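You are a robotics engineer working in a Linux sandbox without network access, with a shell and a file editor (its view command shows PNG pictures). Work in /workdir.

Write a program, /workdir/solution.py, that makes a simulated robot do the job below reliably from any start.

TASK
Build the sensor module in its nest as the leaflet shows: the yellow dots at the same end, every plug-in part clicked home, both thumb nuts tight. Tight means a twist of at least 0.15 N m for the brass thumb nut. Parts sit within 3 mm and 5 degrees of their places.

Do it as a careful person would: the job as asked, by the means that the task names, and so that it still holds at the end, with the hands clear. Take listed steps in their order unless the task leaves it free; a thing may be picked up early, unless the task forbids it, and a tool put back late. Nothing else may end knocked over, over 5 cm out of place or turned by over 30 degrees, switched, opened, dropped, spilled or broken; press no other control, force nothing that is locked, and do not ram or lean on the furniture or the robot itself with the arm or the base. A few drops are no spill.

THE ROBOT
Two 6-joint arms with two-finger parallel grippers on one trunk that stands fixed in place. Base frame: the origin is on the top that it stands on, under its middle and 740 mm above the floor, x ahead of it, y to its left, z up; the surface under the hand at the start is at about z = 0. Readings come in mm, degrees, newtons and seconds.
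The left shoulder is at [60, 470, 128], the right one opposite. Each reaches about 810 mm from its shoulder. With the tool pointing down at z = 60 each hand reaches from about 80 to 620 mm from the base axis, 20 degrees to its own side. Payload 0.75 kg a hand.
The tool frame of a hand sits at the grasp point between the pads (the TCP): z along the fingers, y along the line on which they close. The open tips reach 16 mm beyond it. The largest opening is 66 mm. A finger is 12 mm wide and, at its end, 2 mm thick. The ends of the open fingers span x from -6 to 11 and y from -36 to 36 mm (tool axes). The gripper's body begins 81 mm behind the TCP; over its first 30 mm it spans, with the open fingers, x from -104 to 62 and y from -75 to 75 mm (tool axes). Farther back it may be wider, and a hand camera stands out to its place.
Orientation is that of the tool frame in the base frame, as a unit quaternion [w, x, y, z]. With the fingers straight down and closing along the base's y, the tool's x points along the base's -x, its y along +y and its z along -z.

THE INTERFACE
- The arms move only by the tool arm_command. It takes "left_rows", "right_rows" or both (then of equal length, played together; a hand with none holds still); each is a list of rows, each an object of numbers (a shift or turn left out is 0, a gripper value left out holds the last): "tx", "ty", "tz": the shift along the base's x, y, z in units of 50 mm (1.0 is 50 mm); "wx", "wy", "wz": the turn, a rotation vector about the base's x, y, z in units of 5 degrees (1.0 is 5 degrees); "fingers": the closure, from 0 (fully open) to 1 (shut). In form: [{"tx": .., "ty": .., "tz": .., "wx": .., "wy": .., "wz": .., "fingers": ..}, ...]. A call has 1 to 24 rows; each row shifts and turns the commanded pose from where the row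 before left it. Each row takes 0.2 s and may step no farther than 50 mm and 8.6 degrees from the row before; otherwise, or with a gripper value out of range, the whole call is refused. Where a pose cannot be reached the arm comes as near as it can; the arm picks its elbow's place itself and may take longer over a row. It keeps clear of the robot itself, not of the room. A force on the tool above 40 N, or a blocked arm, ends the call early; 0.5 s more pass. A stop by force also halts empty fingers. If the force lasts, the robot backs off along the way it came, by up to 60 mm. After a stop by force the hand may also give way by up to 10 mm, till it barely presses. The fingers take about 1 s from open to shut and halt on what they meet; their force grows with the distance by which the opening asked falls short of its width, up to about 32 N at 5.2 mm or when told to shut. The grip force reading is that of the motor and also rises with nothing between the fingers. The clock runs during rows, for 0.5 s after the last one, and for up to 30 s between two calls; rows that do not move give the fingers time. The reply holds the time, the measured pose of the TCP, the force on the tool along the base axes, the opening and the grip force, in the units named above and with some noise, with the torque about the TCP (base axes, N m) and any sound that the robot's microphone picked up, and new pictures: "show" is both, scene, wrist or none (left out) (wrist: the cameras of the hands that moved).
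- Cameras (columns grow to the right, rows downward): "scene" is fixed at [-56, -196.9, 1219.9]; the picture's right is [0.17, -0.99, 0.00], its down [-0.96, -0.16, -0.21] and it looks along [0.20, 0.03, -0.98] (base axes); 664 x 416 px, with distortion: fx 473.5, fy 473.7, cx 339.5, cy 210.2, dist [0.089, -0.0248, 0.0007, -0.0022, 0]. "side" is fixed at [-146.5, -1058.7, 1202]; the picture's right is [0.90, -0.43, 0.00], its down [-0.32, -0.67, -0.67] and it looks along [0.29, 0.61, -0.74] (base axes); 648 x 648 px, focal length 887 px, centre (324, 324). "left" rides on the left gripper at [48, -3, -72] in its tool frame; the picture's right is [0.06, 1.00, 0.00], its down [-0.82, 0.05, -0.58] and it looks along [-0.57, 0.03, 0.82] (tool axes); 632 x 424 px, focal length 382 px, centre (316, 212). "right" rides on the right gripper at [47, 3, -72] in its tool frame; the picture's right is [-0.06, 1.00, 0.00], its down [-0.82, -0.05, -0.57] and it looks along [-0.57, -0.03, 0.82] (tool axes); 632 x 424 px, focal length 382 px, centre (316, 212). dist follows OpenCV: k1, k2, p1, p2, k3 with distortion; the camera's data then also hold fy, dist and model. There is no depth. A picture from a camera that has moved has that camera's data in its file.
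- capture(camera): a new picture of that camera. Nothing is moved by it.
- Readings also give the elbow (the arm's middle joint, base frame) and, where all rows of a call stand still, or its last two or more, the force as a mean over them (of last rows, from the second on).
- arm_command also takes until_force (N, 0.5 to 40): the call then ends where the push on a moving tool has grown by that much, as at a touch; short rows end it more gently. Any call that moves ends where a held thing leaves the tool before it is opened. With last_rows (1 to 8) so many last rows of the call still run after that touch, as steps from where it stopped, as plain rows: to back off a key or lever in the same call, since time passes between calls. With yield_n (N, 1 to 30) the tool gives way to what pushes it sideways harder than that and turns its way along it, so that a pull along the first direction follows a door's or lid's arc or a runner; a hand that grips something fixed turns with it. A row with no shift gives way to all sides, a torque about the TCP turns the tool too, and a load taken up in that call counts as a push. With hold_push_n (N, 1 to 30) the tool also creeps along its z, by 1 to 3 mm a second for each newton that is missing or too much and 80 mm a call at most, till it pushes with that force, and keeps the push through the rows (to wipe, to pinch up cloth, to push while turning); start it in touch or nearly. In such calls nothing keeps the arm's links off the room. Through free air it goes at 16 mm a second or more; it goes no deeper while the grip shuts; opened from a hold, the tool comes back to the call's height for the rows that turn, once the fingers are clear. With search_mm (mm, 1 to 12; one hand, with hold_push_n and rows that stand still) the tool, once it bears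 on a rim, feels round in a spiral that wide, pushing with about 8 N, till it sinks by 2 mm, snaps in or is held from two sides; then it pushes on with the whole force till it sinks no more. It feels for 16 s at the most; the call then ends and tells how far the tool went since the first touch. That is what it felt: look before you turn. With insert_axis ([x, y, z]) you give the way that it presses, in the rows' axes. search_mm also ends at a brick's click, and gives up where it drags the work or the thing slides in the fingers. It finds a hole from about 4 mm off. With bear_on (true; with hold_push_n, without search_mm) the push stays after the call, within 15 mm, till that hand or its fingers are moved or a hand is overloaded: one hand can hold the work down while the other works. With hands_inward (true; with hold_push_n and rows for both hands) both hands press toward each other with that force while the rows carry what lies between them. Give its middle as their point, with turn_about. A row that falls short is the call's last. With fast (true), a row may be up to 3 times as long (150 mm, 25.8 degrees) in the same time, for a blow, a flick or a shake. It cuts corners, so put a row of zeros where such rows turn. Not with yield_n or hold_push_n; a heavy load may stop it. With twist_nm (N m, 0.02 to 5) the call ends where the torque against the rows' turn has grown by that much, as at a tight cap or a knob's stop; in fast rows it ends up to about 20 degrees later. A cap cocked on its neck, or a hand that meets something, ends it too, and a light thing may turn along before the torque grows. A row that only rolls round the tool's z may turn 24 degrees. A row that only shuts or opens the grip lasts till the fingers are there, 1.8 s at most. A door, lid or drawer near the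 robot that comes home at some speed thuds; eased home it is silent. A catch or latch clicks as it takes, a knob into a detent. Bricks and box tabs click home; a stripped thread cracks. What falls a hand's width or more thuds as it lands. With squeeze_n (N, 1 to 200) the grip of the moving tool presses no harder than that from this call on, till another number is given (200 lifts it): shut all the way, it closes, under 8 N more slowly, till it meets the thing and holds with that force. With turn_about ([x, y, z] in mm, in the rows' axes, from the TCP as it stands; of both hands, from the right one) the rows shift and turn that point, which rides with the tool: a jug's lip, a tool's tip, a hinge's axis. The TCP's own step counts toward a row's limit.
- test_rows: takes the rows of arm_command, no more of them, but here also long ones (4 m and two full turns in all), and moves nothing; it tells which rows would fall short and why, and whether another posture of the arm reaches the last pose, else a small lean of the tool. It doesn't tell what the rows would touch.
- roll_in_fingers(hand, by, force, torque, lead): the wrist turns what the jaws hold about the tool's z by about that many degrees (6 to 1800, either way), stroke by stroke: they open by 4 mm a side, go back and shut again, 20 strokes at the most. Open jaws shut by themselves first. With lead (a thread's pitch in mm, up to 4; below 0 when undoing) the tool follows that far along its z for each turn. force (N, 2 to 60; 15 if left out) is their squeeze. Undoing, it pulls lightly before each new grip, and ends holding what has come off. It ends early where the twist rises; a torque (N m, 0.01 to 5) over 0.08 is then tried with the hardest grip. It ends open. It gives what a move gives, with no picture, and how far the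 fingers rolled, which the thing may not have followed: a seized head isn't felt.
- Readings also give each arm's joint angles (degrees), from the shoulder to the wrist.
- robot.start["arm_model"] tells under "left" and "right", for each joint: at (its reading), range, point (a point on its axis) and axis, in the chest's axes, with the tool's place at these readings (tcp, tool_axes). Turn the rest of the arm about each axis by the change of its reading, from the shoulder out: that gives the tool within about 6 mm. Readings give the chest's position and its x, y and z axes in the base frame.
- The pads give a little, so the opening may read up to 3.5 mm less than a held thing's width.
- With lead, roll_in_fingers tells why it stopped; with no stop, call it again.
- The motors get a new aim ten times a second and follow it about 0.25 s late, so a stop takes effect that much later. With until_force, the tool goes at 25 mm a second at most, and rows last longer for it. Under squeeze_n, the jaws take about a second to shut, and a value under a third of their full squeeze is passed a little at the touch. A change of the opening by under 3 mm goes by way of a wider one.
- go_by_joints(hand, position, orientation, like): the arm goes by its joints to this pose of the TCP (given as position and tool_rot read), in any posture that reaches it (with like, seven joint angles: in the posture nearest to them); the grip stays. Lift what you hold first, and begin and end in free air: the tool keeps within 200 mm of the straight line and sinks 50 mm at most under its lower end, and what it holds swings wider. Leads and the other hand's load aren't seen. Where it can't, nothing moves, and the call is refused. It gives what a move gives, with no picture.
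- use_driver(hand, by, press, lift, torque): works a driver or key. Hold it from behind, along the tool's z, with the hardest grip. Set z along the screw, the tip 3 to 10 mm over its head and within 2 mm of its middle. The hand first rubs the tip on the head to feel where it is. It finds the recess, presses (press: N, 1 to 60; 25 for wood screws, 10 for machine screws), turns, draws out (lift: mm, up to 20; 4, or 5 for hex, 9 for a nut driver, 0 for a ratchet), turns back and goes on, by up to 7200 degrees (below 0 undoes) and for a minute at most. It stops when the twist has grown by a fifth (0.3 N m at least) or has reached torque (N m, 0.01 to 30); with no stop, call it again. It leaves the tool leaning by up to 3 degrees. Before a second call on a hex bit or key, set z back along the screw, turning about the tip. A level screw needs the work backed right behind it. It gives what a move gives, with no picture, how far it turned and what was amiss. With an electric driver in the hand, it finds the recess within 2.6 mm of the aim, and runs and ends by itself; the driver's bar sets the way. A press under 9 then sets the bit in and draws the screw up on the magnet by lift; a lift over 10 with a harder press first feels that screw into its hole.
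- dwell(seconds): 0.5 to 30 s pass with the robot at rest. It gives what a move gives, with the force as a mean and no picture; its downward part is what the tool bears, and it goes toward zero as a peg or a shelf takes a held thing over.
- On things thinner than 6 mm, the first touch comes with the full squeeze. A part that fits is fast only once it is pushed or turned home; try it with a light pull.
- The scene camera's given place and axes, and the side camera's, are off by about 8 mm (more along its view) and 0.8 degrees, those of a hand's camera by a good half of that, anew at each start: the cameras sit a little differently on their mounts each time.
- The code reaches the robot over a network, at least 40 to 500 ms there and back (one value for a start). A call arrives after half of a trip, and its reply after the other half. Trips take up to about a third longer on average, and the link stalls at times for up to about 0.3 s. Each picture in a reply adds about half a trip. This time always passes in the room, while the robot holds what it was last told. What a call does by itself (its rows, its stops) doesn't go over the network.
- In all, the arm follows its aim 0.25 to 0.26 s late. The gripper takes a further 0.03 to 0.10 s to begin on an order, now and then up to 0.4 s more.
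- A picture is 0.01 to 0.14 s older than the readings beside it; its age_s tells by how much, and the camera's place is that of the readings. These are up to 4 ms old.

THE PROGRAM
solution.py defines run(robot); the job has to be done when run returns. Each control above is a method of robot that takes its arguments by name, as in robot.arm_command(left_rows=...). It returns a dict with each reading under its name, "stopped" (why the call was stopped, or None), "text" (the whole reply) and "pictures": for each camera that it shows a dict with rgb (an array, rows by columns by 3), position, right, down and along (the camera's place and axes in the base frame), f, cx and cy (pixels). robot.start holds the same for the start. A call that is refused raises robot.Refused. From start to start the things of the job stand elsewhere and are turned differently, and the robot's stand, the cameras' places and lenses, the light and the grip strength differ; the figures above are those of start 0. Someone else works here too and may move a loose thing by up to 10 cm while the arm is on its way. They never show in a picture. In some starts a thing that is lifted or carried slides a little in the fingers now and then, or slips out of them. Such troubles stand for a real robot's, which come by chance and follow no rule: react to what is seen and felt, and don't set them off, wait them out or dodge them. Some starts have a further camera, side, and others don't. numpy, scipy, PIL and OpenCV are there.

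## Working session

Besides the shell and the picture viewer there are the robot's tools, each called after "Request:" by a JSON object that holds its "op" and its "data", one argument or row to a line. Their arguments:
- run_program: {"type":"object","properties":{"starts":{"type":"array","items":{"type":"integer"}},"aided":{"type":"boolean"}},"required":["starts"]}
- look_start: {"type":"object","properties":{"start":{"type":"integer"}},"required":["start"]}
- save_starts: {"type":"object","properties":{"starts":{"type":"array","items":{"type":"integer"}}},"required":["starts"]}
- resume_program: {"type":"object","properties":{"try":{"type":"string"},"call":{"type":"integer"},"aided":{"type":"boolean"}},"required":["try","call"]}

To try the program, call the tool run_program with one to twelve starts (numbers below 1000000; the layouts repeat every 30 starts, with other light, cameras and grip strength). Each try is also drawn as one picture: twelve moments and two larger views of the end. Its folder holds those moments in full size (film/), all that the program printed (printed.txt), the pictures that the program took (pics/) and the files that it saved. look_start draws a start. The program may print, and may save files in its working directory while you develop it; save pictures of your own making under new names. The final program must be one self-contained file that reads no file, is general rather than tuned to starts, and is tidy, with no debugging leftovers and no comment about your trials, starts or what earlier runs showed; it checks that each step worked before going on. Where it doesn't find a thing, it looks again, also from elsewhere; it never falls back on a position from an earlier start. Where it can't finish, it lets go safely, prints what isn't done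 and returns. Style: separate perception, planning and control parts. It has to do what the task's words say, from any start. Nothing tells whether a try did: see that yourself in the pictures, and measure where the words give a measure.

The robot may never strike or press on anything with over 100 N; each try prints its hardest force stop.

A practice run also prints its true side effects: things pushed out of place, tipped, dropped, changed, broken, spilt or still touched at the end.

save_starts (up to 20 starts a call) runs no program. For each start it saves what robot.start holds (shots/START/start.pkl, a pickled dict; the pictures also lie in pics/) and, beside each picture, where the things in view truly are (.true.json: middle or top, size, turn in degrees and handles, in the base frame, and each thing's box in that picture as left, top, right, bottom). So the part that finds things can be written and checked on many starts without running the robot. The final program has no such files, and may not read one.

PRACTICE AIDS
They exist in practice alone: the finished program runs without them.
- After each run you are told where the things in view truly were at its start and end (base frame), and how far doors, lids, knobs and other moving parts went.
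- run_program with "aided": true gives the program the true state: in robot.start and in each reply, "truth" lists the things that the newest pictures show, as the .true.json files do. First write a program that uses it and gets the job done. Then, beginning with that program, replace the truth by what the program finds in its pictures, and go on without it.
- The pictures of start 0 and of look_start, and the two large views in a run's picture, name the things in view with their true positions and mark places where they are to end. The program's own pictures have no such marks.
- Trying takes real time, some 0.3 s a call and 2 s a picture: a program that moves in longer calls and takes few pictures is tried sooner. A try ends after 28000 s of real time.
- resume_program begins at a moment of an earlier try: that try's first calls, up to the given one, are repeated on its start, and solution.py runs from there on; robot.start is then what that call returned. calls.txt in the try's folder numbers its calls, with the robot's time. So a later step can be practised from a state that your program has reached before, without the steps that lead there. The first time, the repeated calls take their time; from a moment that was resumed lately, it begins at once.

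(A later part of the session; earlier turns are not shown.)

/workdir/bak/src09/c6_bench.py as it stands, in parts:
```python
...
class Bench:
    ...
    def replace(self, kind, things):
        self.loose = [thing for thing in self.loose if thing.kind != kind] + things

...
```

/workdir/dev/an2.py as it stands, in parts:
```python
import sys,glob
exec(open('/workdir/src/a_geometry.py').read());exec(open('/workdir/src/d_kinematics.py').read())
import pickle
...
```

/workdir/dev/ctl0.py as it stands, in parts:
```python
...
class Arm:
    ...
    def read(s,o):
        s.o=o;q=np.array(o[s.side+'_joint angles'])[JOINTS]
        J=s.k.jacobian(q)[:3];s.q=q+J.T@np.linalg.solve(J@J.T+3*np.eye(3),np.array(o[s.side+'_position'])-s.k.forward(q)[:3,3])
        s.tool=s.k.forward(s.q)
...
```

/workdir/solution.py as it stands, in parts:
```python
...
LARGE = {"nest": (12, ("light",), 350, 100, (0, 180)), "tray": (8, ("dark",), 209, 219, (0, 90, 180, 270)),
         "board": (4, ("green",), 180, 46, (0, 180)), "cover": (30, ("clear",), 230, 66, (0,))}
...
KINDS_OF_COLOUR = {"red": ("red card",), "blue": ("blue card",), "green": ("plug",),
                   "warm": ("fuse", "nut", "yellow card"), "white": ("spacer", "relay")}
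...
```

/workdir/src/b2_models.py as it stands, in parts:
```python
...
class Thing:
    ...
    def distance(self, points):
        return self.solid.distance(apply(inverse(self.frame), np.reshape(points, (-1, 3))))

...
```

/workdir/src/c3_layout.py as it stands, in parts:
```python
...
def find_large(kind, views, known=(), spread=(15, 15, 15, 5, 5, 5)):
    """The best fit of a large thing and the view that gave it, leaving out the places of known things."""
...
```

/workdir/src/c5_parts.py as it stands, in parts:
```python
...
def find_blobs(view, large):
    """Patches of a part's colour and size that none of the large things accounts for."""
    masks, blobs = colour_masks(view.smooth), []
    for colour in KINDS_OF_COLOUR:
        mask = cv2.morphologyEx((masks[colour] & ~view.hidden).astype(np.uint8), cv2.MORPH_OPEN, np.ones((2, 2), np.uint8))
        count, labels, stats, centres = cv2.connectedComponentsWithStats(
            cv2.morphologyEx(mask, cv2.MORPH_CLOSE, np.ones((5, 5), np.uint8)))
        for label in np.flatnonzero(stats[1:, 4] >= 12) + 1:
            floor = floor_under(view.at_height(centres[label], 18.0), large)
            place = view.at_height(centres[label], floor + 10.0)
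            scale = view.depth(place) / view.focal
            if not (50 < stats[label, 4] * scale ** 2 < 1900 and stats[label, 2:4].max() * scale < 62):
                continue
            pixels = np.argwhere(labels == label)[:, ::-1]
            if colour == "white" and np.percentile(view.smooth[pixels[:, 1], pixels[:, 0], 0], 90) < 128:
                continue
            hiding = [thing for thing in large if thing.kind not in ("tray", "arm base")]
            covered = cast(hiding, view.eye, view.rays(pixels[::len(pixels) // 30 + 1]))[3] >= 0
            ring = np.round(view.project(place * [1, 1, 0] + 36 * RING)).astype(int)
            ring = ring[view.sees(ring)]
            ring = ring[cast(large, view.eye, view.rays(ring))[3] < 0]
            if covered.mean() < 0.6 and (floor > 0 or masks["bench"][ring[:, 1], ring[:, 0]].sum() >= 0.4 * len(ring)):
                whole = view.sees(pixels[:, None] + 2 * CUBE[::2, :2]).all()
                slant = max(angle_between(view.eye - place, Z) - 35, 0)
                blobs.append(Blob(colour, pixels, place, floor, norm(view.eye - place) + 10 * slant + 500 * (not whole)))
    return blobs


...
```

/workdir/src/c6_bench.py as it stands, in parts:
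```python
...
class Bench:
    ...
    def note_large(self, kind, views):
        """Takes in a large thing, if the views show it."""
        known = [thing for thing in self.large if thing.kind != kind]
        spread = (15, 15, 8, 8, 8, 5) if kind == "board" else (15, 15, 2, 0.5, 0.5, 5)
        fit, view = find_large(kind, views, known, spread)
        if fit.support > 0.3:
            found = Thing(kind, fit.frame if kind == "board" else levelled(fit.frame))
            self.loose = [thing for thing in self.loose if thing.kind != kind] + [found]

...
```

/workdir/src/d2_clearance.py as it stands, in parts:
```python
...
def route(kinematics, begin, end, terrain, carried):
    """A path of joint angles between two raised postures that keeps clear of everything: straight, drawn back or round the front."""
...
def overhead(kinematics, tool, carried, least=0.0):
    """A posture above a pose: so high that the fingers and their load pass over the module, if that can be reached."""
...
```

```bash
cd /workdir && sed -n 1,520p solution.py
```

```text
import contextlib
import functools
import itertools
from dataclasses import dataclass, field, replace

import cv2
import numpy as np
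from scipy import ndimage
from scipy.optimize import least_squares
from scipy.spatial.transform import Rotation


class Setback(Exception):
    """A step didn't work; it may be tried again."""


# =============================================================================
# Geometry: poses are 4 x 4 matrices, lengths are in mm, angles in degrees
# =============================================================================

X, Y, Z = np.eye(3)


def turn(vector):
    """The rotation matrix of a rotation vector."""
    return cv2.Rodrigues(np.radians(np.asarray(vector, float)))[0]


def turn_vector(matrix):
    return Rotation.from_matrix(matrix).as_rotvec(degrees=True)


def pose(position=(0, 0, 0), rotation=None):
    result = np.eye(4)
    result[:3, 3] = position
    if rotation is not None:
        result[:3, :3] = rotation
    return result


def flat_pose(x, y, z, yaw):
    return pose((x, y, z), turn(Z * yaw))


def twist_pose(twist):
    """The pose for a shift (first three numbers) and a rotation vector (last three)."""
    return pose(twist[:3], turn(twist[3:]))


def inverse(frame):
    return pose(-frame[:3, :3].T @ frame[:3, 3], frame[:3, :3].T)


def apply(frame, points):
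    return np.asarray(points, float) @ frame[:3, :3].T + frame[:3, 3]


def shifted(frame, shift):
    return pose(shift) @ frame


def difference(target, frame):
    """Shift and rotation vector, in the outer axes, that lead from frame to target."""
    return np.r_[target[:3, 3] - frame[:3, 3], turn_vector(target[:3, :3] @ frame[:3, :3].T)]


def stepped(frame, step):
    """The frame after a shift and a turn about its own origin, both in the outer axes."""
    return pose(frame[:3, 3] + step[:3], turn(step[3:]) @ frame[:3, :3])


def norm(vector):
    return float(np.linalg.norm(vector))


def unit(vectors):
    vectors = np.asarray(vectors, float)
    return vectors / np.maximum(np.linalg.norm(vectors, axis=-1, keepdims=True), 1e-9)


def angle_between(a, b):
    return float(np.degrees(np.arccos(np.clip(unit(a) @ unit(b), -1, 1))))


def swing(a, b):
    """The least rotation that takes the direction a to the direction b."""
    return turn(unit(np.cross(a, b)) * angle_between(a, b))


def heading(vector):
    return float(np.degrees(np.arctan2(vector[1], vector[0])))


def wrapped(angle, period=360.0):
    return (angle + period / 2) % period - period / 2


def tool_down(yaw=0.0, pitch=0.0, roll=0.0):
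    """A tool orientation: pointing down, then tipped ahead (pitch) and aside (roll), then turned."""
    return turn(Z * yaw) @ turn(Y * -pitch) @ turn(X * roll) @ np.diag([-1.0, 1.0, -1.0])


# =============================================================================
# Shapes: things are unions of boxes and upright cylinders
# =============================================================================

BENCH, FINGER = (95, 128, 160), (30, 32, 36)
CUBE = np.array(list(itertools.product((-1, 1), repeat=3)), float)
DRUM = np.array([[np.cos(a), np.sin(a), z] for a in np.radians(np.arange(0, 360, 22.5)) for z in (-1, 1)])


@dataclass
class Piece:
    centre: tuple
    half: tuple
    colour: tuple
    round: bool = False
    gloss: bool = False
    traced: bool = True


def box(length, width, bottom, top, colour, x=0.0, y=0.0, **flags):
    return Piece((x, y, (bottom + top) / 2), (length / 2, width / 2, (top - bottom) / 2), colour, **flags)


def cylinder(diameter, bottom, top, colour, x=0.0, y=0.0, **flags):
    return box(diameter, diameter, bottom, top, colour, x, y, round=True, **flags)


def moved(pieces, shift):
    return [Piece(tuple(np.add(p.centre, shift)), p.half, p.colour, p.round, p.gloss, p.traced) for p in pieces]


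class Solid:
    def __init__(self, pieces):
        self.pieces = pieces
        self.centre = np.array([p.centre for p in pieces], float)
        self.half = np.array([p.half for p in pieces], float)
        self.colour = np.array([p.colour for p in pieces], float)
        self.round = np.array([p.round for p in pieces])
        self.gloss = np.array([p.gloss for p in pieces])
        self.low, self.high = (self.centre - self.half).min(0), (self.centre + self.half).max(0)
        self.middle = (self.low + self.high) / 2
        self.hulls = [centre + half * (DRUM if piece.round else CUBE)
                      for piece, centre, half in zip(pieces, self.centre, self.half)]
        self.corners = np.concatenate(self.hulls)

    def cast(self, eye, rays):
        """Depth, piece number and surface normal where rays from the eye enter the solid."""
        rays = np.where(np.abs(rays) < 1e-9, 1e-9, rays).astype(np.float32)
        start = (eye - self.centre).astype(np.float32)
        middle = -start / rays[:, None]
        span = self.half.astype(np.float32) / np.abs(rays[:, None])
        enter, leave = middle - span, middle + span
        if self.round.any():
            flat = start[self.round, :2].astype(float)
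            square = (rays[:, :2].astype(float) ** 2).sum(1, keepdims=True)
            closest = -(rays[:, :2] @ flat.T) / square
            chord = closest ** 2 - ((flat ** 2).sum(1) - self.half[self.round, 0] ** 2) / square
            chord = np.where(chord > 0, np.sqrt(np.abs(chord)), -1.0)
            enter[:, self.round, :2] = (closest - chord)[..., None]
            leave[:, self.round, :2] = (closest + chord)[..., None]
        depth = enter.max(2)
        depth[(depth > leave.min(2)) | (depth < 0)] = np.inf
        piece = depth.argmin(1)
        rows = np.arange(len(rays))
        depth = depth[rows, piece]
        face = enter[rows, piece].argmax(1)
        normal = -np.eye(3)[face] * np.sign(rays)
        mantle = self.round[piece] & (face < 2) & np.isfinite(depth)
        normal[mantle] = unit((start[piece[mantle]] + depth[mantle, None] * rays[mantle]) * [1, 1, 0])
        return depth, piece, normal

    def edges(self, eye, spacing):
        """Points, directions and piece numbers along the edges, `spacing` radians apart for the eye."""
        points, tangents, numbers = [], [], []
        for number, piece in enumerate(self.pieces):
            if not piece.traced:
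                continue
            centre, half = self.centre[number], self.half[number]
            gap = spacing * max(norm(np.maximum(np.abs(eye - centre) - half, 0)), 40.0)
            for where, way in (cylinder_edges if piece.round else box_edges)(eye - centre, half, gap):
                points.append(centre + where)
                tangents.append(np.broadcast_to(way, where.shape))
                numbers.append(np.full(len(where), number))
        return np.concatenate(points), np.concatenate(tangents), np.concatenate(numbers)

    def distance(self, points):
        """How far points lie outside the solid (below zero inside)."""
        offset = np.abs(np.asarray(points)[:, None] - self.centre)
        offset[:, self.round, 0] = np.hypot(offset[:, self.round, 0], offset[:, self.round, 1])
        offset -= self.half
        offset[:, self.round, 1] = -1e3
        return (np.linalg.norm(offset.clip(0), axis=2) + offset.max(2).clip(max=0)).min(1)


def spaced(half, gap):
    count = int(2 * half / gap + 0.3)
    return (np.arange(count) - (count - 1) / 2) * (2 * half / (count + 0.5))


def box_edges(eye, half, gap):
    facing = np.where(np.abs(eye) > half, np.sign(eye), 0)
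    for axis in range(3):
        a, b = (axis + 1) % 3, (axis + 2) % 3
        steps = spaced(half[axis], gap)
        for side_a, side_b in itertools.product((-1, 1), repeat=2):
            thin_twin = any(half[k] < 0.3 and side != facing[k] for k, side in ((a, side_a), (b, side_b)))
            if (facing[a] == side_a or facing[b] == side_b) and not thin_twin:
                where = np.zeros((len(steps), 3))
                where[:, axis], where[:, a], where[:, b] = steps, side_a * half[a], side_b * half[b]
                yield where, np.eye(3)[axis]


def cylinder_edges(eye, half, gap):
    angles = np.linspace(0, 2 * np.pi, max(6, int(2 * np.pi * half[0] / gap)), endpoint=False)
    ring = np.stack([np.cos(angles), np.sin(angles), 0 * angles], 1)
    for end in ((-1, 1) if half[2] > 0.3 else (np.sign(eye[2]),)):
        yield half[0] * ring + end * half[2] * Z, np.cross(Z, ring)
    distance = np.hypot(eye[0], eye[1])
    if distance > half[0]:
        for side in (-1, 1):
            angle = np.arctan2(eye[1], eye[0]) + side * np.arccos(half[0] / distance)
            yield half[0] * np.array([np.cos(angle), np.sin(angle), 0]) + spaced(half[2], gap)[:, None] * Z, Z


# =============================================================================
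# Shapes: the things of the job. The module's x runs from the yellow dot to the far end
# =============================================================================

PLATE_TOP = 6.0
HOUSING_TOP = PLATE_TOP + 22.0
POST_TOP, STUD_TOP = HOUSING_TOP + 21.5, HOUSING_TOP + 19.6
POSTS = [(x, y) for x in (-83.0, 83.0) for y in (-15.0, 15.0)]
STUDS = (-132.5, 132.5)
SPACER_HEIGHT, PCB, SOCKET_TOP, NOSE = 14.0, 1.6, 8.6, 6.0
EAR, THREAD_TOP, NUT_SEAT = 3.0, HOUSING_TOP + 11.0, HOUSING_TOP + 5.0
TRAY_TOP, HOLDER_TOP = 8.0, 15.0

BLACK, SLATE, STEEL, WHITE = (40, 40, 42), (64, 64, 66), (170, 170, 172), (212, 212, 207)
HOUSING_GREY, DOT, GREEN, BRASS = (140, 152, 152), (220, 182, 36), (60, 160, 90), (170, 135, 40)
SMOKY = (115, 130, 132)
CARD_COLOURS = {"red card": (185, 50, 45), "blue card": (45, 85, 190), "yellow card": (218, 178, 36)}

# kind, place along the board, outer size and colour
SOCKETS = [("plug", -66.5, 13.8, 29.5, (40, 130, 65)), ("fuse", -47.5, 8.4, 24.7, (50, 50, 52)),
           ("fuse", -28.5, 8.4, 24.7, (50, 50, 52)), ("relay", -9.5, 15.0, 29.0, (195, 195, 190)),
           ("red card", 9.5, 8.9, 28.8, (180, 45, 42)), ("blue card", 28.5, 8.9, 28.8, (45, 85, 185)),
           ("yellow card", 47.5, 8.9, 28.8, (210, 170, 30)), ("plug", 66.5, 13.8, 29.5, (40, 130, 65))]
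# place on the tray and outer size
HOLDERS = [(0, 0, 28.8, 8.9), (0, 50, 24.7, 8.4), (0, 100, 28.8, 8.9), (0, 150, 29.5, 14.0),
           (60, 0, 24.7, 8.4), (60, 50, 29.5, 14.5), (60, 100, 29.5, 14.5), (60, 150, 28.8, 8.9)]


def plate_shape():
    pieces = [box(350, 99.5, 0, PLATE_TOP, (200, 200, 203), gloss=True)]
    for end in (-1, 1):
        pieces.append(box(11, 29.4, PLATE_TOP, PLATE_TOP + 10, BLACK, end * 154.3))
        for side in (-1, 1):
            pieces += [box(34.4, 11.7, PLATE_TOP, PLATE_TOP + 10, BLACK, end * 122.6, side * 27.8),
                       cylinder(7.5, PLATE_TOP, PLATE_TOP + 3, BLACK, end * 165.1, side * 40)]
    return Solid(pieces)


def housing_shape():
    top = HOUSING_TOP
    pieces = [box(194.4, 56.6, PLATE_TOP, top, HOUSING_GREY), box(296, 41.2, PLATE_TOP, top - 0.01, HOUSING_GREY),
              box(194.4, 56.5, top, top + 0.05, (55, 55, 55)), box(189, 51.1, top, top + 0.1, HOUSING_GREY),
              cylinder(14.7, top, top + 0.05, DOT, -111.1)]
    pieces += [cylinder(3.9, top, POST_TOP, (75, 85, 90), x, y) for x, y in POSTS]
    pieces += [cylinder(5.8, top, STUD_TOP, (70, 75, 80), x, gloss=True) for x in STUDS]
    pieces += [box(17, 17, top - 19, top - 3, STEEL, x, -37.5, gloss=True, traced=False) for x in (46, 77)]
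    return Solid(pieces)


def board_shape():
    pieces = [box(180, 45.8, 0, PCB, (40, 90, 52), gloss=True), cylinder(12.4, PCB, PCB + 0.05, DOT, -82.3)]
    pieces += [cylinder(5.2, PCB, PCB + 0.05, (90, 110, 130), x, y) for x, y in POSTS]
    return Solid(pieces + [box(length, width, PCB, SOCKET_TOP, colour, x) for _, x, length, width, colour in SOCKETS])


def hood_pieces():
    return [box(194.2, 57.4, 0, 53.6, SMOKY, gloss=True), box(191.4, 54.6, 53.6, 55, SMOKY, gloss=True),
            *(box(22.6, 16.3, 55, 55.05, WHITE, x) for x in (-81.9, 81.9))]


def cover_shape():
    ears = box(296.5, 40.3, 0, EAR, (108, 128, 142), gloss=True)
    return Solid(hood_pieces() + [ears] + [cylinder(7.5, EAR, EAR + 0.05, BENCH, x) for x in STUDS])


def module_shape():
    """The housing with the cover on it."""
    pieces = [box(194.2, 56.6, PLATE_TOP, HOUSING_TOP, SMOKY), box(296.3, 40.8, PLATE_TOP, HOUSING_TOP + EAR, SMOKY)]
    pieces += [cylinder(5.6, HOUSING_TOP, STUD_TOP, (200, 200, 205), x) for x in STUDS]
    return Solid(pieces + moved(hood_pieces(), Z * HOUSING_TOP))


def tray_shape():
    pieces = [box(209, 218.6, 0, TRAY_TOP, SLATE, 74.7, 75.3)]
    pieces += [cylinder(3.5, TRAY_TOP, 16, BLACK, 112, y) for y in (0, 50, 100, 150)]
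    return Solid(pieces + [box(length, width, TRAY_TOP, HOLDER_TOP, SLATE, x, y) for x, y, length, width in HOLDERS])


def card_shape(colour):
    pieces = [box(6.7, 27.7, 25, 31, colour), box(3, 27.7, 6.5, 25, colour), box(3, 23, 0, 6.5, DOT, gloss=True)]
    for side in (-1, 1):
        pieces += [box(1.4, 10.3, 10.5, 20.7, BLACK, side * 2.2, side * 5.7),
                   box(1.8, 6.4, 12.4, 18.8, STEEL, side * 2.4, side * -7.2, gloss=True, traced=False)]
    return Solid(pieces)


def plug_shape():
    pieces = [box(13, 28, NOSE, 23, GREEN), box(7.2, 23.4, 0, NOSE, GREEN)]
    for y in (-9.6, -3.2, 3.2, 9.6):
        pieces += [cylinder(4.4, 23, 23.05, STEEL, 0, y, gloss=True), box(13.1, 4, 10, 15, (45, 50, 48), 0, y)]
    return Solid(pieces)


def leaflet_shape():
    return Solid([box(15, 420, 0, 26 * step + 26, WHITE, 15 * step + 7.5) for step in range(10)]
                 + [box(40, 420, 0, 260, WHITE, 170)])


def hand_shape():
    """A shut hand in its tool frame, with some room to spare."""
    fingers = [box(34 + 0.57 * back, 36 + 0.9 * back, -6 - back, 16 - back, FINGER, 2 - 0.08 * back) for back in (0, 22, 44, 66)]
    return Solid(fingers + [box(82, 168, -120, -73, FINGER, 3), box(190, 80, -143, -62, FINGER, -17),
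                            box(106, 106, -330, -111, FINGER)])


def bored(pieces, diameter, height, colour):
    return Solid(pieces + [cylinder(diameter, z - 0.05, z + 0.05, colour) for z in (0, height)])


SHAPES = {
    "plate": plate_shape(), "housing": housing_shape(), "nest": Solid(plate_shape().pieces + housing_shape().pieces),
    "board": board_shape(), "cover": cover_shape(), "module": module_shape(), "tray": tray_shape(),
    "plug": plug_shape(),
    "relay": Solid([box(13.9, 28, 9, 31, WHITE), box(13.9, 28, NOSE, 9, BLACK), box(8, 22.6, 0, NOSE, BLACK)]),
    "fuse": Solid([box(8.7, 26, NOSE, 25, (205, 115, 35))]
                  + [box(2, 6.2, 0, NOSE, STEEL, 0, y, gloss=True) for y in (-6.1, 6.1)]
                  + [box(2.3, 2.3, 25, 25.05, STEEL, 0, y, gloss=True) for y in (-6.1, 6.1)]),
    "nut": bored([cylinder(23.6, 6.5, 14.8, BRASS, gloss=True), cylinder(14, 0, 6.5, BRASS, gloss=True),
                  cylinder(21, 14.8, 16, BRASS, gloss=True, traced=False)], 6.6, 16, (30, 20, 10)),
    "spacer": bored([cylinder(12, 0, SPACER_HEIGHT, WHITE)], 4.5, SPACER_HEIGHT, (50, 55, 60)),
    "leaflet": leaflet_shape(), "hand": hand_shape(),
    "mast": Solid([cylinder(102, 0, 45, (150, 152, 155))] + [cylinder(size, 0, top, BLACK, traced=False)
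                                                            for size, top in ((90, 60), (70, 100), (44, 1200))]),
    "arm base": Solid([cylinder(222, 0, 6, BLACK), cylinder(136, 0, 160, BLACK), box(130, 100, 0, 65, BLACK, -130)]),
    **{kind: card_shape(colour) for kind, colour in CARD_COLOURS.items()},
}


@dataclass(eq=False)
class Thing:
    kind: str
    frame: np.ndarray
    doubt: float = 0.0
    seen_from: float = np.inf
    light: float = 1.0
    solid: Solid = None

    def __post_init__(self):
        self.solid = self.solid or SHAPES[self.kind]

    @property
    def middle(self):
        return apply(self.frame, self.solid.middle)

    @property
    def corners(self):
        return apply(self.frame, self.solid.corners)

    def at(self, frame):
        return replace(self, frame=frame)

    def distance(self, points):
        return self.solid.distance(apply(inverse(self.frame), np.reshape(points, (-1, 3))))

    def covers(self, point):
        """Whether a point lies within the thing's outline, as seen along its own z."""
        local = apply(inverse(self.frame), point)[:2]
        return bool(((local > self.solid.low[:2]) & (local < self.solid.high[:2])).all())


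# =============================================================================
# Perception: fitting a solid's outline to the edges in a picture
# =============================================================================

class View:
    """A pinhole picture with the camera's pose; `hidden` marks what the fingers cover, `backdrop` where they are behind."""

    def __init__(self, rgb, frame, focal, centre):
        self.rgb, self.frame, self.focal = rgb, frame, focal
        self.centre = np.asarray(centre, float) - 0.5
        self.smooth = cv2.GaussianBlur(rgb.astype(np.float32), (0, 0), 0.7)
        self.hidden, self.backdrop = np.zeros((2, *rgb.shape[:2]), bool)

    @property
    def eye(self):
        return self.frame[:3, 3]

    def depth(self, points):
        return (np.asarray(points, float) - self.eye) @ self.frame[:3, 2]

    def project(self, points):
        local = (np.asarray(points, float) - self.eye) @ self.frame[:3, :3]
        return local[..., :2] / np.maximum(local[..., 2:], 1.0) * self.focal + self.centre

    def rays(self, pixels):
        """The directions of sight, scaled to unit depth."""
        flat = (np.asarray(pixels, float) - self.centre) / self.focal
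        return np.concatenate([flat, np.ones_like(flat[..., :1])], -1) @ self.frame[:3, :3].T

    def at_height(self, pixels, height):
        rays = self.rays(pixels)
        return self.eye + rays * ((height - self.eye[2]) / np.minimum(rays[..., 2:], -1e-3))

    def sees(self, pixels, border=3):
        rows, columns = self.hidden.shape
        u, v = np.moveaxis(np.round(pixels).astype(int), -1, 0)
        inside = (u >= border) & (u < columns - border) & (v >= border) & (v < rows - border)
        return inside & ~self.hidden[v.clip(0, rows - 1), u.clip(0, columns - 1)]

    def colours(self, pixels):
        maps = np.asarray(pixels, np.float32).reshape(-1, pixels.shape[-2], 2)
        values = cv2.remap(self.smooth, maps, None, cv2.INTER_LINEAR, borderMode=cv2.BORDER_REPLICATE)
        return values.reshape(*pixels.shape[:-1], 3)


def cast(things, eye, rays):
    """Depth, shaded colour, gloss and thing number of what each ray meets first."""
    depth = np.full(len(rays), np.inf)
    colour = np.tile(np.array(BENCH, float), (len(rays), 1))
    gloss = np.zeros(len(rays), bool)
    owner = np.full(len(rays), -1)
    for number, thing in enumerate(things):
        solid, frame = thing.solid, thing.frame
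        hit, piece, normal = solid.cast(apply(inverse(frame), eye), rays @ frame[:3, :3])
        nearer = hit < depth
        shade = thing.light * (0.6 + 0.4 * (normal[nearer] @ frame[2, :3]).clip(0, 1))
        depth[nearer], owner[nearer] = hit[nearer], number
        colour[nearer] = solid.colour[piece[nearer]] * shade[:, None]
        gloss[nearer] = solid.gloss[piece[nearer]]
    return depth, colour, gloss, owner


def contrast(after, before):
    """A colour step as brightness and (weighted) hue terms that don't depend on the lighting."""
    step = np.log((after + 20) / (before + 20))
    brightness = step.mean(-1, keepdims=True)
    return np.concatenate([brightness, 2.5 * (step - brightness)], -1)


@dataclass
class Outline:
    """Points on a thing's visible edges, with the colour step expected across each."""
    points: np.ndarray
    pixels: np.ndarray
    normals: np.ndarray
    steps: np.ndarray
    gloss: np.ndarray
    pieces: np.ndarray


def image_normals(view, points, tangents):
    along = unit(view.project(points + 0.1 * tangents) - view.project(points))
    return along[:, ::-1] * [1, -1]


def outline(view, thing, others=(), spacing=5.0):
    """The edges of a thing that should show in the view, with the other things around it."""
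    frame = thing.frame
    points, tangents, pieces = thing.solid.edges(apply(inverse(frame), view.eye), spacing / view.focal)
    world = apply(frame, points)
    pixels = view.project(world)
    keep = view.sees(pixels) & (view.depth(world) > 20)
    points, pieces, world, pixels = points[keep], pieces[keep], world[keep], pixels[keep]
    normals = image_normals(view, world, tangents[keep] @ frame[:3, :3].T)
    probes = np.concatenate([pixels, pixels + 1.5 * normals, pixels - 1.5 * normals])
    depth, colour, gloss, owner = cast([thing, *others], view.eye, view.rays(probes))
    behind = (owner != 0) & view.backdrop[tuple(np.round(probes).astype(int).T[::-1])]
    colour[behind], gloss[behind] = FINGER, False
    colour, gloss = colour.reshape(3, -1, 3), gloss.reshape(3, -1)
    steps = contrast(colour[1], colour[2])
    gloss = gloss[1] | gloss[2]
    steps[gloss, 0] *= 0.3
    keep = (depth[:len(pixels)] > view.depth(world) - 0.3) & (np.linalg.norm(steps, axis=1) > 0.2)
    return Outline(points[keep], pixels[keep], normals[keep], steps[keep], gloss[keep], pieces[keep])


def edge_candidates(view, line, reach, count=4):
    """For each outline point, the offsets of the best matching edges across it and their quality."""
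    offsets = np.arange(-reach - 3, reach + 4)
    tangents = line.normals[:, None, ::-1] * [-1, 1]
    across = line.pixels[:, None] + offsets[:, None] * line.normals[:, None]
    profile = sum(view.colours(across + aside * tangents) for aside in (-1.5, 0, 1.5)) / 3
    trust = np.ones_like(line.steps)
    trust[line.gloss, 0] = 0.3
    size = np.linalg.norm(line.steps, axis=1, keepdims=True)
    way = line.steps / size
    channel = way[:, :1] * trust[:, :1] / 3 + 2.5 * way[:, 1:]
    signal = np.einsum("nsc,nc->ns", profile, channel / (profile.mean(1) + 20))
    slope = signal[:, 2:] - signal[:, :-2]
    before, at, after = slope[:, 1:-3], slope[:, 2:-2], slope[:, 3:-1]
    steps = contrast(profile[:, 5:-1], profile[:, 1:-5]) * trust[:, None]
    matched = np.einsum("nsc,nc->ns", steps, way).clip(0)
    quality = (matched / (0.6 * size)).clip(0, 1) * (matched / (np.linalg.norm(steps, axis=2) + 0.03)) ** 2
    quality *= (at >= before) & (at > after) & view.sees(across[:, 3:-3])
    quality *= np.sqrt((at / (at.max(1, keepdims=True) + 1e-6)).clip(0, 1) * 0.8 + 0.2)
    place = offsets[3:-3] + (0.5 * (before - after) / np.minimum(before - 2 * at + after, -1e-6)).clip(-1, 1)
    best = np.argsort(-quality, axis=1)[:, :count]
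    return np.take_along_axis(place, best, 1), np.take_along_axis(quality, best, 1)


@dataclass
class Fit:
    """A fitted pose, the share of its outline that the picture confirms, and how well it is known."""
    frame: np.ndarray
```

```bash
cd /workdir && cat src/f3_fit.py
```

```text
# =============================================================================
# Control: putting parts in their seats
# =============================================================================

TIGHT = 0.15
LONG_STROKE, SHORT_STROKE, STROKES_TO_SEAT = 64.0, 40.0, 36
WIDE_GRIP, LIGHT_GRIP, FULL_GRIP = fingers_row(NUT_WIDTH + 6), fingers_row(NUT_WIDTH - 3.5), fingers_row(0)
# where to try for a seat, from the place that the picture gives: along and across the module
TRIALS = ((0, 0), (0, 0), (1.5, 0), (-1.5, 0), (0, 1.5), (0, -1.5), (3, 0), (-3, 0))
# parts that hide their seats when held, and from how high the empty hand looks at those beforehand
HIDING = {"board": 70, "cover": 80, "nut": 45}
MOST_LEAN, UNSNAPPED = 3.8, 3.0


class Fitter(Handler):
    """Puts the held part in its seat; `home` is always the tool's pose with the part seated."""

    def fit_base(self, shot, seat, spread, reaches):
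        """Fits the thing that takes a part, about that part's seat."""
        base = self.bench.built_in(seat.on)
        others = self.bench.things + ([] if self.held is None else [self.held.at(shot.tool @ self.grasp)])
        return fit_thing(shot.view(), base, spread, others, pose((base.frame @ seat.frame)[:3, 3]), reaches)

    def sight(self, shot, seat):
        """The pose of a seat as it shows in a picture."""
        fit = self.fit_base(shot, seat, (2, 2, 1, 0.4, 0.4, 0.6), (16, 8, 4))
        if fit.support < 0.2:
            raise Setback(f"the place of the {seat.kind} isn't seen")
        return fit.frame @ seat.frame

    def line_up(self, shot, move, seat):
        """Finds `home`, if the part still sits so in the fingers that it can be put in."""
        seated = self.tool_for(self.bench.built_in(seat.on).frame @ seat.frame, shot.tool)
        astray = difference(seated, move.give.tool)
        if norm(astray[3:]) > 20 or astray[2] < -4 \
                or self.terrain().room(shifted(seated, Z * 2), move.give.width, move.give.width + 4) < 0:
            raise Setback(f"the {seat.kind} has shifted too far in the fingers")
        return self.tool_for(move.goal, shot.tool)

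    def enter(self, arm, home, seat):
        """Lowers the part; where it bears on a rim, rubs it lightly in a spiral. Tells if it went in."""
        plugged = seat.on == "board"
        deep, inside = max(seat.entry - 9, 0 if plugged else -1), seat.entry - (2.8 if plugged else 4.8)
        self.reach(arm, shifted(home, Z * np.clip(height_over(arm, home), seat.entry + 1, seat.entry + 2.5)))
        arm.trace([(shifted(home, Z * height), 0) for height in np.linspace(seat.entry, deep, 4)])
        if height_over(arm, home) > inside:
            centre, radius = plumb(arm, home, height_over(arm, home) - 1.5), 2.2 if plugged else 3.0
            spiral = [shifted(centre, radius * min(0.3 + k / 10, 1) * turn(Z * 45 * k)[:, 0]) for k in range(17)]
            arm.trace([(tool, 1.0) for tool in [*spiral, centre]] + [(plumb(arm, home, deep), 0)] * 2)
        if not self.still_holding():
            raise Setback(f"the {seat.kind} has slipped")
        return height_over(arm, home) < inside and distance_aside(arm, home) < 4.3

    def press(self, arm, home):
        """Presses the part into its socket harder and harder, till it snaps; not hard if it stays as high as the rim."""
        start = plumb(arm, home, 0)
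        for force in (4, 7, 10, 13, 17):
            if "snap" in arm.heard or distance_aside(arm, start) > 3 or force > 10 and height_over(arm, home) > 4.4:
                break
            tool = shifted(start, Z * (height_over(arm, home) - 1.5))
            arm.trace([(tool, force - 1.5), (tool, force)])
        arm.step(arm.tool, free=False)

    def lower(self, arm, home):
        """Slides the part down its posts or studs; tells if it got to their foot, and not beside them."""
        for _ in range(4):
            arm.trace([(plumb(arm, home, height), 0) for height in np.linspace(height_over(arm, home), -2, 4)[1:]])
            if height_over(arm, home) < 2.5:
                break
        return height_over(arm, home) < 3.6 and distance_aside(arm, home) < 4.3

    def sits(self, arm, home):
        """Whether a small part is in its seat also by the picture, as it may have given way in the fingers."""
        miss = difference(arm.tool @ self.imprint.follow(arm.shot())[0] @ self.grasp, home @ self.grasp)
        return norm(miss[:2]) < 4.3 and miss[2] < 4.6 and norm(miss[3:]) < 15

    def caught(self, arm, seat, before):
        """Lifts the part a little; if the board comes with it, the socket has a grip on it and it is set down again."""
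        low = arm.tool
        for height in (3.5, 4.5, 5, 5):
            arm.step(plumb(arm, low, height))
            if height_over(arm, low) > 3.5:
                break
        was, now = ((self.fit_base(shot, seat, (3, 3, 4, 1, 2, 1), (20, 10, 6, 4)).frame @ seat.frame)[2, 3]
                    for shot in (before, arm.shot()))
        if height_over(arm, low) - (now - was) > max(height_over(arm, low), 3.5) / 2:
            return False
        arm.trace([(plumb(arm, low, 2), 0), (plumb(arm, low, -0.5), 0)])
        return True

    def put_in(self, arm, home, seat, shot):
        """One attempt to get the held part into its seat, so that it may be let go."""
        arm.heard = ""
        if seat.on != "board":
            return self.enter(arm, home, seat) and self.lower(arm, home) and (seat.kind in LARGE or self.sits(arm, home))
        with contextlib.suppress(Setback):
            self.enter(arm, home, seat)
            self.press(arm, home)
        return "snap" in arm.heard or self.caught(arm, seat, shot)

    def install(self, move, seat):
        """Seats the held part, lets go and makes sure that it is there."""
        arm, thing, base = move.give.arm, self.held, self.bench.built_in(seat.on)
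        shot = self.carry(arm, shifted(self.tool_for(move.goal, move.give.tool), Z * (seat.entry + 12)))
        for aside in TRIALS:
            self.check_grasp(shot)
            if seat.kind not in HIDING:
                move.goal = self.sight(shot, seat)
            home = shifted(self.line_up(shot, move, seat), base.frame[:3, :2] @ aside)
            if self.put_in(arm, home, seat, shot):
                break
            arm.travel([arm.solve(plumb(arm, home, seat.entry + 12))], stride=8, rest=1, look=True)
            shot = arm.shot()
        else:
            raise Setback(f"the {seat.kind} doesn't go in")
        self.let_go(arm, move.give.opening)
        if seat.on == "board":
            self.secure(move.give, thing, seat)
        else:
            self.confirm(arm.shot(), thing, nearest_likeness(thing.kind, move.goal, thing.frame))
        self.count_in(thing, seat)

    def confirm(self, shot, thing, goal):
        """Makes sure by a picture that a part is in its seat."""
        fit = fit_thing(shot.view(), thing.at(goal), (2, 2, 1, 1.5, 1.5, 2), self.bench.without(thing))
        miss = difference(fit.frame @ pose(thing.solid.middle), goal @ pose(thing.solid.middle))
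        if fit.support < 0.2 or norm(miss[:2]) > 4 or miss[2] > 3:
            raise Setback(f"the {thing.kind} doesn't sit right")

    def secure(self, hold, thing, seat):
        """Looks at a part in its socket; while it leans or hasn't snapped in, grips it anew, rights it and presses."""
        arm, planned = hold.arm, self.bench.built_in(seat.on).frame @ seat.frame
        for vigour in (1.0, 1.5, 2.0):
            shot, snapped = arm.shot(), "snap" in arm.heard
            goal, proud = self.sight(shot, seat), Z * (0 if snapped else UNSNAPPED)
            thing.frame = shifted(goal, proud)
            lean = lean_in_socket(shot.view(), thing, self.bench.without(thing))
            if snapped and abs(lean) < MOST_LEAN:
                return
            pivot, home = thing.frame @ pose(Z * NOSE / 2), goal @ inverse(planned) @ hold.tool
            self.reach(arm, shifted(home, proud), 0.7, 2)
            arm.grip(0.0)
            rocks = [pivot @ pose(rotation=turn(Y * -lean * vigour * share)) @ inverse(pivot) for share in (0.5, 1, 1)]
            arm.trace([(rock @ arm.tool, 3.0) for rock in rocks])
            self.press(arm, rocks[-1] @ home)
            self.lift_off(arm, hold.opening)
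        if "snap" not in arm.heard:
            raise LookupError(f"the {thing.kind} doesn't click home")

    def count_in(self, thing, seat):
        """Notes a part as built in."""
        base = self.bench.built_in(seat.on)
        self.held, self.hold.arm.heard = None, ""
        self.bench.loose = [other for other in self.bench.loose if other is not thing]
        if seat.kind == "cover":
            self.bench.built = [Thing("module", base.frame)]
        elif seat.on == "board":
            base.solid = Solid(base.solid.pieces + moved(thing.solid.pieces, seat.frame[:3, 3]))
        else:
            self.bench.built.append(Thing(thing.kind, base.frame @ seat.frame))

    def tighten(self, seat):
        """Runs a nut down its stud, then turns it with a full grip until its twist has twice stopped the hand."""
        while seat.stops < 2:
            arm, tool = self.straddle(seat)
            self.run_down(arm, tool, seat)
            self.pull_up(arm, tool, seat)
            self.free_hand()
        self.bench.built[-1].frame[2, 3] = NUT_SEAT

    def straddle(self, seat):
        """Puts the open fingers of a hand round the nut on a stud; returns the arm and its tool's pose."""
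        module = self.bench.built_in(seat.on).frame
        place = (module @ seat.frame)[:3, 3]
        arms = sorted(self.arms, key=lambda arm: arm is not self.active)
        arm, tool = screwing_pose(arms, place, place - module[:3, 3])
        self.hover(arm, shifted(tool, Z * 45), opening=NUT_WIDTH + 10, rest=1, look=True)
        tool = shifted(tool, (self.sight(arm.shot(), seat)[:3, 3] - place) * [1, 1, 0])
        self.reach(arm, shifted(tool, Z * 20), 0.8, 2)
        self.reach(arm, tool, 0.7, 2)
        return arm, tool

    def run_down(self, arm, tool, seat):
        """Makes those of the light strokes that are still to be made."""
        while seat.strokes < STROKES_TO_SEAT:
            seat.strokes += 2
            arm.play([row for _ in range(2) for row in (
                WIDE_GRIP, *arm.rewind_rows(tool, -LONG_STROKE / 2), STILL, LIGHT_GRIP, *arm.roll_rows(LONG_STROKE), STILL)])
            if arm.width < NUT_WIDTH - 3.4:
                raise Setback("the fingers lost the nut")

    def pull_up(self, arm, tool, seat):
        """Turns the nut till its twist stops the hand; as that eases the hand back, firm strokes follow."""
        def regrip():
            return [WIDE_GRIP, *arm.rewind_rows(tool @ pose(-2.5 * X), -SHORT_STROKE / 2), STILL, STILL, FULL_GRIP]

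        for _ in range(20):
            arm.play(regrip())
            if arm.wring(SHORT_STROKE, TIGHT):
                break
        else:
            raise Setback("the nut doesn't get tight")
        seat.stops += 1
        for _ in range(2):
            arm.play([*regrip(), *arm.roll_rows(0.8 * SHORT_STROKE, 12.0), STILL])
```

```bash
cd /workdir && cat mk.sh && head -5 src/a_geometry.py && grep -n 'count, labels' src/*.py && python - <<'EOF'
p='src/a_geometry.py'; s=open(p).read()
doc='''"""Builds the sensor module in its nest: spacers, board, plug-in parts, cover and two thumb nuts.

Perception fits models of the things to the pictures of the hand cameras, which are calibrated on the nest first.
Planning picks free ways, grasps and, where a part lies wrong, a place to grasp it anew. Control carries this out,
checks each step by sight, touch or sound, and tries again after a setback.
"""

'''
if not s.startswith('"""'): open(p,'w').write(doc+s)
p='src/c5_parts.py'; s=open(p).read()
s=s.replace("count, labels, stats, centres = cv2","_, labels, stats, centres = cv2"); open(p,'w').write(s)
p='src/c6_bench.py'; s=open(p).read()
s=s.replace("fit, view = find_large(kind, views, known, spread)","fit, _ = find_large(kind, views, known, spread)"); open(p,'w').write(s)
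EOF
./mk.sh && awk 'length>126{print FILENAME": "FNR": "$0}' src/*.py; python -c "import solution; print('ok')"; sed -n 1,200p src/d3_grasps.py
```

```text
#!/bin/bash
cd /workdir; python3 - "$@" <<'P'
import sys,glob
parts=[open(f).read().rstrip('\n') for f in sorted(glob.glob('src/*.py'))+sys.argv[1:]]
open('solution.py','w').write('\n\n\n'.join(parts)+'\n')
compile(open('solution.py').read(),'s','exec')
P
import contextlib
import functools
import itertools
from dataclasses import dataclass, field, replace

src/c5_parts.py:58:        count, labels, stats, centres = cv2.connectedComponentsWithStats(
src/b2_models.py: 101:     fingers = [box(34 + 0.57 * back, 36 + 0.9 * back, -6 - back, 16 - back, FINGER, 2 - 0.08 * back) for back in (0, 22, 44, 66)]
src/c6_bench.py: 67:             stale = [thing for thing in near if thing.kind in KINDS_OF_COLOUR[blob.colour] and blob.range < 0.8 * thing.seen_from]
src/d2_clearance.py: 101:     """A path of joint angles between two raised postures that keeps clear of everything: straight, drawn back or round the front."""
src/d3_grasps.py: 250:         return bool(route(kinematics, *(overhead(kinematics, hold.tool, load) for hold in (move.take, move.give)), terrain, load))
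src/f1_look.py: 144:         if not same and thing.kind not in LARGE and not any(other.distance(thing.middle)[0] < 3 for other in self.bench.loose):
ok
# =============================================================================
# Planning: grasps, and regrasps by way of the bench
# =============================================================================

def endwise(length):
    return [(axis, length, (0, 0, length / 2)) for axis in (Z, -Z)]


NUT_WIDTH = 24.0
FLAT = ("fuse", *CARD_COLOURS)
# for each kind: the axis along which the fingers close, the width there and the point between the pads
GRIPS = {"board": [(axis, width, (-9.5, 0, PCB + 5.9)) for axis, width in ((Y, 29.0), (-Y, 29.0), (X, 46.6), (-X, 46.6))],
         "cover": [(Y, 57.2, (0, 0, 42))],
         "spacer": [(Y, 12.0, (0, 0, 8.6)), *endwise(SPACER_HEIGHT)],
         "nut": [(Y, NUT_WIDTH, (0, 0, 12)), *endwise(16.0)],
         "plug": [(Y, 28.0, (0, 0, 16)), (X, 13.0, (0, 0, 16)), *endwise(23.0)],
         "relay": [(Y, 28.0, (0, 0, 21)), (X, 13.9, (0, 0, 21)), *endwise(31.0)],
         "fuse": [(Y, 26.0, (0, 0, 17)), (X, 8.7, (0, 0, 17)), *endwise(25.0)],
         **{kind: [(Y, 27.7, (0, 0, 22)), (X, 6.7, (0, 0, 25)), *endwise(31.0)] for kind in CARD_COLOURS}}
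ANGLES = np.array([base + more for base in (0, 90, 180, 270) for more in (-48, -30, -20, -10, 0, 10, 20, 30, -42, -36, 36)])
# by how much the fingers may open beyond a part's width, and the cost of that; they have less room between sockets
SPARES, SPARES_BETWEEN_SOCKETS = ((14, 0.0), (7, 0.8)), ((5, 3.0),)
MARGIN_COST = {0: 7.0, 2: 2.5, 4: 1.0, 6: 0.7, 7: 0.4, 11: 0.1, 14: 0.0, 16: 0.0}


@dataclass
class Hold:
    """A way for an arm to hold a part that has a given pose."""
    arm: object
    key: tuple
    tool: np.ndarray
    width: float
    opening: float
    cost: float


@functools.lru_cache(maxsize=None)
def grasps(kind):
    """All poses of the tool in a part's frame, each with its name and the width that it grips."""
    found = []
    for (number, (axis, width, point)), angle in itertools.product(enumerate(GRIPS[kind]), ANGLES):
        along = turn(axis * angle) @ -(X if axis[2] else Z)
        rotation = np.stack([np.cross(axis, along), axis, along], 1)
        found.append(((number, angle), pose(point - rotation @ PAD, rotation), width))
    return found


def likenesses(kind, frame):
    """The poses of a part that can't be told from this one."""
    if kind == "board":
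        return [frame]
    if kind not in ROUND:
        return [frame, frame @ flat_pose(0, 0, 0, 180)]
    level = frame @ flat_pose(0, 0, 0, heading(frame[2, :2]))
    frames = [level @ flat_pose(0, 0, 0, yaw) for yaw in range(0, 360, 20 if abs(frame[2, 2]) > 0.9 else 180)]
    if kind == "spacer":
        frames += [other @ pose(Z * SPACER_HEIGHT, turn(Y * 180)) for other in frames]
    return frames


def nearest_likeness(kind, goal, frame):
    """Of the poses that look like the goal, the one turned most like the frame."""
    best = max(likenesses(kind, goal), key=lambda other: np.sum(other[:3, :3] * frame[:3, :3]))
    return best @ flat_pose(0, 0, 0, heading(frame[:3, 0] @ best[:3, :3])) if kind in ROUND else best


def pinched(kind, hold, grasp):
    """A part's pose in the tool frame after the closing fingers have centred it."""
    axis, _, point = map(np.array, GRIPS[kind][hold.key[1]])
    across = grasp[1, :3]
    face = across * ([1, 1, 0] if kind in ROUND and not axis[2] else np.abs(axis))
    return pose(apply(grasp, point) * [1, 0, 1], grasp[:3, :3] @ swing(face, across)) @ pose(-point)


def rising(tool):
    """The direction nearest to the vertical in which the open fingers can leave a part."""
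    return unit(Z - tool[:3, 1] * tool[2, 1])


def assess(arm, tool, width, spares, terrain):
    """The best opening for a grasp and how awkward that grasp is, or None if it can't be made."""
    postures = []
    for height in (0, 32):
        postures.append(arm.kinematics.solve(shifted(tool, rising(tool) * height)))
        if postures[-1] is None:
            return None
    crowding, options = max(12 - own_room(arm.kinematics, tool), 0), []
    for spare, doubt in spares:
        opening = min(width + spare, OPEN)
        room = terrain.room(tool, width, opening)
        if room >= 0:
            options.append((MARGIN_COST[room] + doubt, opening))
        if room >= 7:
            break
    if not options or crowding > 26:
        return None
    cost, opening = min(options)
    strain = max(1 - min(map(arm.kinematics.room, postures)) / 12, 0) + max(48 - postures[0][2], 0) / 15
    return opening, cost + 2 * strain + (crowding / 5) ** 2 + (angle_between(tool[:3, 2], -Z) / 25) ** 2


def seating_cost(arm, tool, thing):
    """What makes a hold poor for putting a part in: a stretched arm, a slanting view, a nut seen from the module."""
    sight = -tool[:3, :3] @ arm.mount[:3, 3]
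    turned_away = thing.kind == "nut" and (1 + unit(sight[:2]) @ thing.frame[:2, 0])
    stretch = max(50 - arm.kinematics.solve(tool)[2], 0)
    return stretch / 4 + max(angle_between(sight, -Z) - 55, 0) / 3 + turned_away


def settled(tool, width, terrain):
    """A grasp raised just so far that the fingertips stay off what the part rests on."""
    tips = apply(tool, finger_points(width, width + 7))
    tips = tips[tips[:, 2] < tips[:, 2].min() + 6]
    return shifted(tool, Z * np.clip((terrain.heights(tips)[0] + 1.0 - tips[:, 2]).max(), 0, 50))


def holds(arms, thing, terrain, seated=False, across=np.zeros(3)):
    """The best hold of each arm for each grasp of a part; when seated, only grasps that can put it in.

    Given a direction, the fingers are to close across it as nearly as they can.
    """
    most_tilt = 32 if seated and thing.kind not in FLAT else 51
    best = {}
    for frame in likenesses(thing.kind, thing.frame):
        for name, grasp, width in grasps(thing.kind):
            tool = frame @ grasp
            if -tool[2, 2] < np.cos(np.radians(most_tilt)) or abs(tool[2, 1]) > 0.7 or (seated and not grasp[1, 1]):
                continue
            raised = settled(tool, width, terrain)
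            lift = raised[2, 3] - tool[2, 3]
            if lift > (1.0 if seated else 6.0 if thing.kind in ROUND else 5.0):
                continue
            spares = SPARES_BETWEEN_SOCKETS if thing.kind == "board" and not grasp[1, 1] else SPARES
            for arm in arms:
                verdict, key = assess(arm, raised, width, spares, terrain), (arm.side, *name)
                if verdict:
                    cost = verdict[1] + 0.1 * lift + 2 * abs(grasp[2, 1]) + 20 * (tool[:3, 1] @ across) ** 2
                    cost += seating_cost(arm, raised, thing) if seated else 0
                    if key not in best or cost < best[key].cost:
                        best[key] = Hold(arm, key, raised, width, verdict[0], cost)
    return best


def screwing_pose(arms, nut, outward):
    """An arm and the upright pose of its tool from which it can turn a seated nut both ways."""
    options = []
    for arm, yaw in itertools.product(arms, (0, 180)):
        tool = pose(nut * [1, 1, 0] + Z * (NUT_SEAT + 24.5), turn(Z * (heading(outward) + yaw)) @ turn(X * 180))
        joints = arm.kinematics.solve(tool)
        if joints is not None and abs(joints[5]) < 135:
            options.append((yaw / 180 + 2 * max(1 - arm.kinematics.room(joints) / 12, 0) + 0.5 * arms.index(arm), arm, tool))
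    if not options:
        raise Setback("no hand can turn the nut")
    return min(options, key=lambda option: option[0])[1:]


def leverage(tray, pulled, pressed):
    """How many times harder than a pull on the tray a press must be, for it not to tip over any of its edges."""
    edges = np.array([tray.solid.low[:2], tray.solid.high[:2]])
    pulled, pressed = (np.abs(apply(inverse(tray.frame), point)[:2] - edges) for point in (pulled, pressed))
    return (pulled / pressed).max()


def presses(arm, tray, place, terrain):
    """The poses in which an arm's shut fingers can hold the tray down against a pull at a place, each with its cost."""
    low, high = tray.solid.low[:2] + 8, tray.solid.high[:2] - 8
    for tip in apply(tray.frame, face_points([*low, TRAY_TOP], [high[0], low[1], TRAY_TOP], [low[0], high[1], TRAY_TOP], 13)):
        ratio = leverage(tray, place, tip)
        if ratio > 1.7 or not 45 < norm(tip - place) < 110:
            continue
        for lean, aside, roll in itertools.product((33, 46), (-15, 0, 15), (0, 90, -90)):
            rotation = tool_down(heading(tip - arm.kinematics.shoulder) + aside, lean) @ turn(Z * roll)
            tool = pose(tip - rotation @ [PAD[0], 0, TIP], rotation)
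            joints = arm.kinematics.solve(tool)
            if joints is not None and terrain.room(shifted(tool, 6 * Z), 0.0, 0.0) >= 4:
                gap = min(Thing("hand", tool).distance(place + 100 * Z)[0], 80)
                yield 8 * ratio + max(60 - joints[2], 0) / 10 + abs(aside) / 30 - gap / 10, tool


@dataclass
class Pull:
    """How a wedged part is freed: the arm that holds the tray down, its tool's pose, the hold and the way to pull."""
    helper: object
    press: np.ndarray
    hold: Hold
    way: np.ndarray


def plan_pull(arms, thing, tray, bench):
    """The fingers close across the holder and pull aslant, so that the part rocks out along the holder's walls."""
    terrain, along, plans = Terrain(bench.things), tray.frame[:3, 0], []
    for helper, puller in (arms, arms[::-1]):
        for cost, tool in sorted(presses(helper, tray, thing.middle, terrain), key=lambda press: press[0])[:25]:
            narrowed = Terrain(bench.without(thing) + [Thing("hand", tool)])
            for hold in holds([puller], thing, narrowed, across=along).values():
                if leeway(puller.kinematics, overhead(puller.kinematics, hold.tool, NOTHING), narrowed, NOTHING) >= 0:
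                    way = unit(Z + 0.6 * along * np.sign(along @ (thing.middle - tool[:3, 3])))
                    plans.append((cost + hold.cost, Pull(helper, tool, hold, way)))
    if not plans:
        raise Setback(f"the {thing.kind} is wedged, and there is no room to hold the tray down")
```

```bash
cd /workdir && python - <<'EOF'
def sub(p,a,b):
    s=open(p).read(); assert a in s,(p,a); open(p,'w').write(s.replace(a,b))
sub('src/b2_models.py',"FINGER, 2 - 0.08 * back) for back in (0, 22, 44, 66)]","FINGER, 2 - 0.08 * back)\n               for back in (0, 22, 44, 66)]")
sub('src/c6_bench.py',"stale = [thing for thing in near if thing.kind in KINDS_OF_COLOUR[blob.colour] and","stale = [thing for thing in near\n                     if thing.kind in KINDS_OF_COLOUR[blob.colour] and")
sub('src/d2_clearance.py',"A path of joint angles between two raised postures that keeps clear of everything: straight, drawn back or round the front.","A free path of joint angles between two raised postures: straight, drawn back or round the front.")
sub('src/d3_grasps.py',"        return bool(route(kinematics, *(overhead(kinematics, hold.tool, load) for hold in (move.take, move.give)), terrain, load))","        start, end = (overhead(kinematics, hold.tool, load) for hold in (move.take, move.give))\n        return bool(route(kinematics, start, end, terrain, load))")
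sub('src/f1_look.py',"""        if not same and thing.kind not in LARGE and not any(other.distance(thing.middle)[0] < 3 for other in self.bench.loose):
""","""        taken = any(other.distance(thing.middle)[0] < 3 for other in self.bench.loose)
        if not same and not taken and thing.kind not in LARGE:
""")
EOF
sed -n 238,275p src/d3_grasps.py; ./mk.sh && python -c "import solution; print('ok')" && rm -rf bak/src13 && cp -r src bak/src13 && cp solution.py bak/solution_src13_plain.py
```

```text
            cost, take, give = link(takes, gives)
            plans.append((cost + (rest if straight else min(rest, 50)), Move(take, give, frame, False)))
    for cost, move in sorted(plans, key=lambda plan: plan[0])[:12]:
        if np.isfinite(cost) and passable(move, kind, terrain):
            return move
    raise Setback(f"no grasp brings the {kind} to its place")


def passable(move, kind, terrain):
    """Whether there is a free way for a carry."""
    kinematics, load = move.take.arm.kinematics, apply(inverse(move.give.tool), spanned(Thing(kind, move.goal)))
    with contextlib.suppress(Setback):
        start, end = (overhead(kinematics, hold.tool, load) for hold in (move.take, move.give))
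        return bool(route(kinematics, start, end, terrain, load))
    return False


def spanned(thing):
    """Points all over a thing's underside."""
    low, high = thing.solid.low, thing.solid.high
    return np.vstack([thing.corners, apply(thing.frame, face_points(low, [high[0], *low[1:]], [low[0], high[1], low[2]], 8))])


def free_spots(bench, terrain, count=4):
    """Bare places on the bench, with the most room around them, that lie apart from each other."""
    step = int(Mosaic.CELL)
    bare = ndimage.binary_closing(bench.bare, np.ones((3, 3))) & (terrain.layers[0, ::step, ::step] == 0)
    room = ndimage.distance_transform_edt(bare) * step
    places = np.stack(np.indices(room.shape), -1) * step + AREA_LOW
    reaches = np.array([np.linalg.norm(places - shoulder[:2], axis=2) for shoulder in bench.shoulders])
    room[(reaches.min(0) < 250) | (reaches.min(0) > 540) | (places[..., 0] < 60) | (places[..., 0] > 480)] = 0
    spots = []
    for number in range(count):
        liking = np.minimum(room, 70) - 0.02 * np.abs(reaches.min(0) - 380)
        liking -= 0.5 * (reaches.max(0) - 560).clip(0) if number < 2 else 0.1 * (reaches[0] - 480).clip(0)
        cell = np.unravel_index(np.where(room > 28, liking, -np.inf).argmax(), room.shape)
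        if room[cell] > 28:
            spots.append(places[cell])
ok
```

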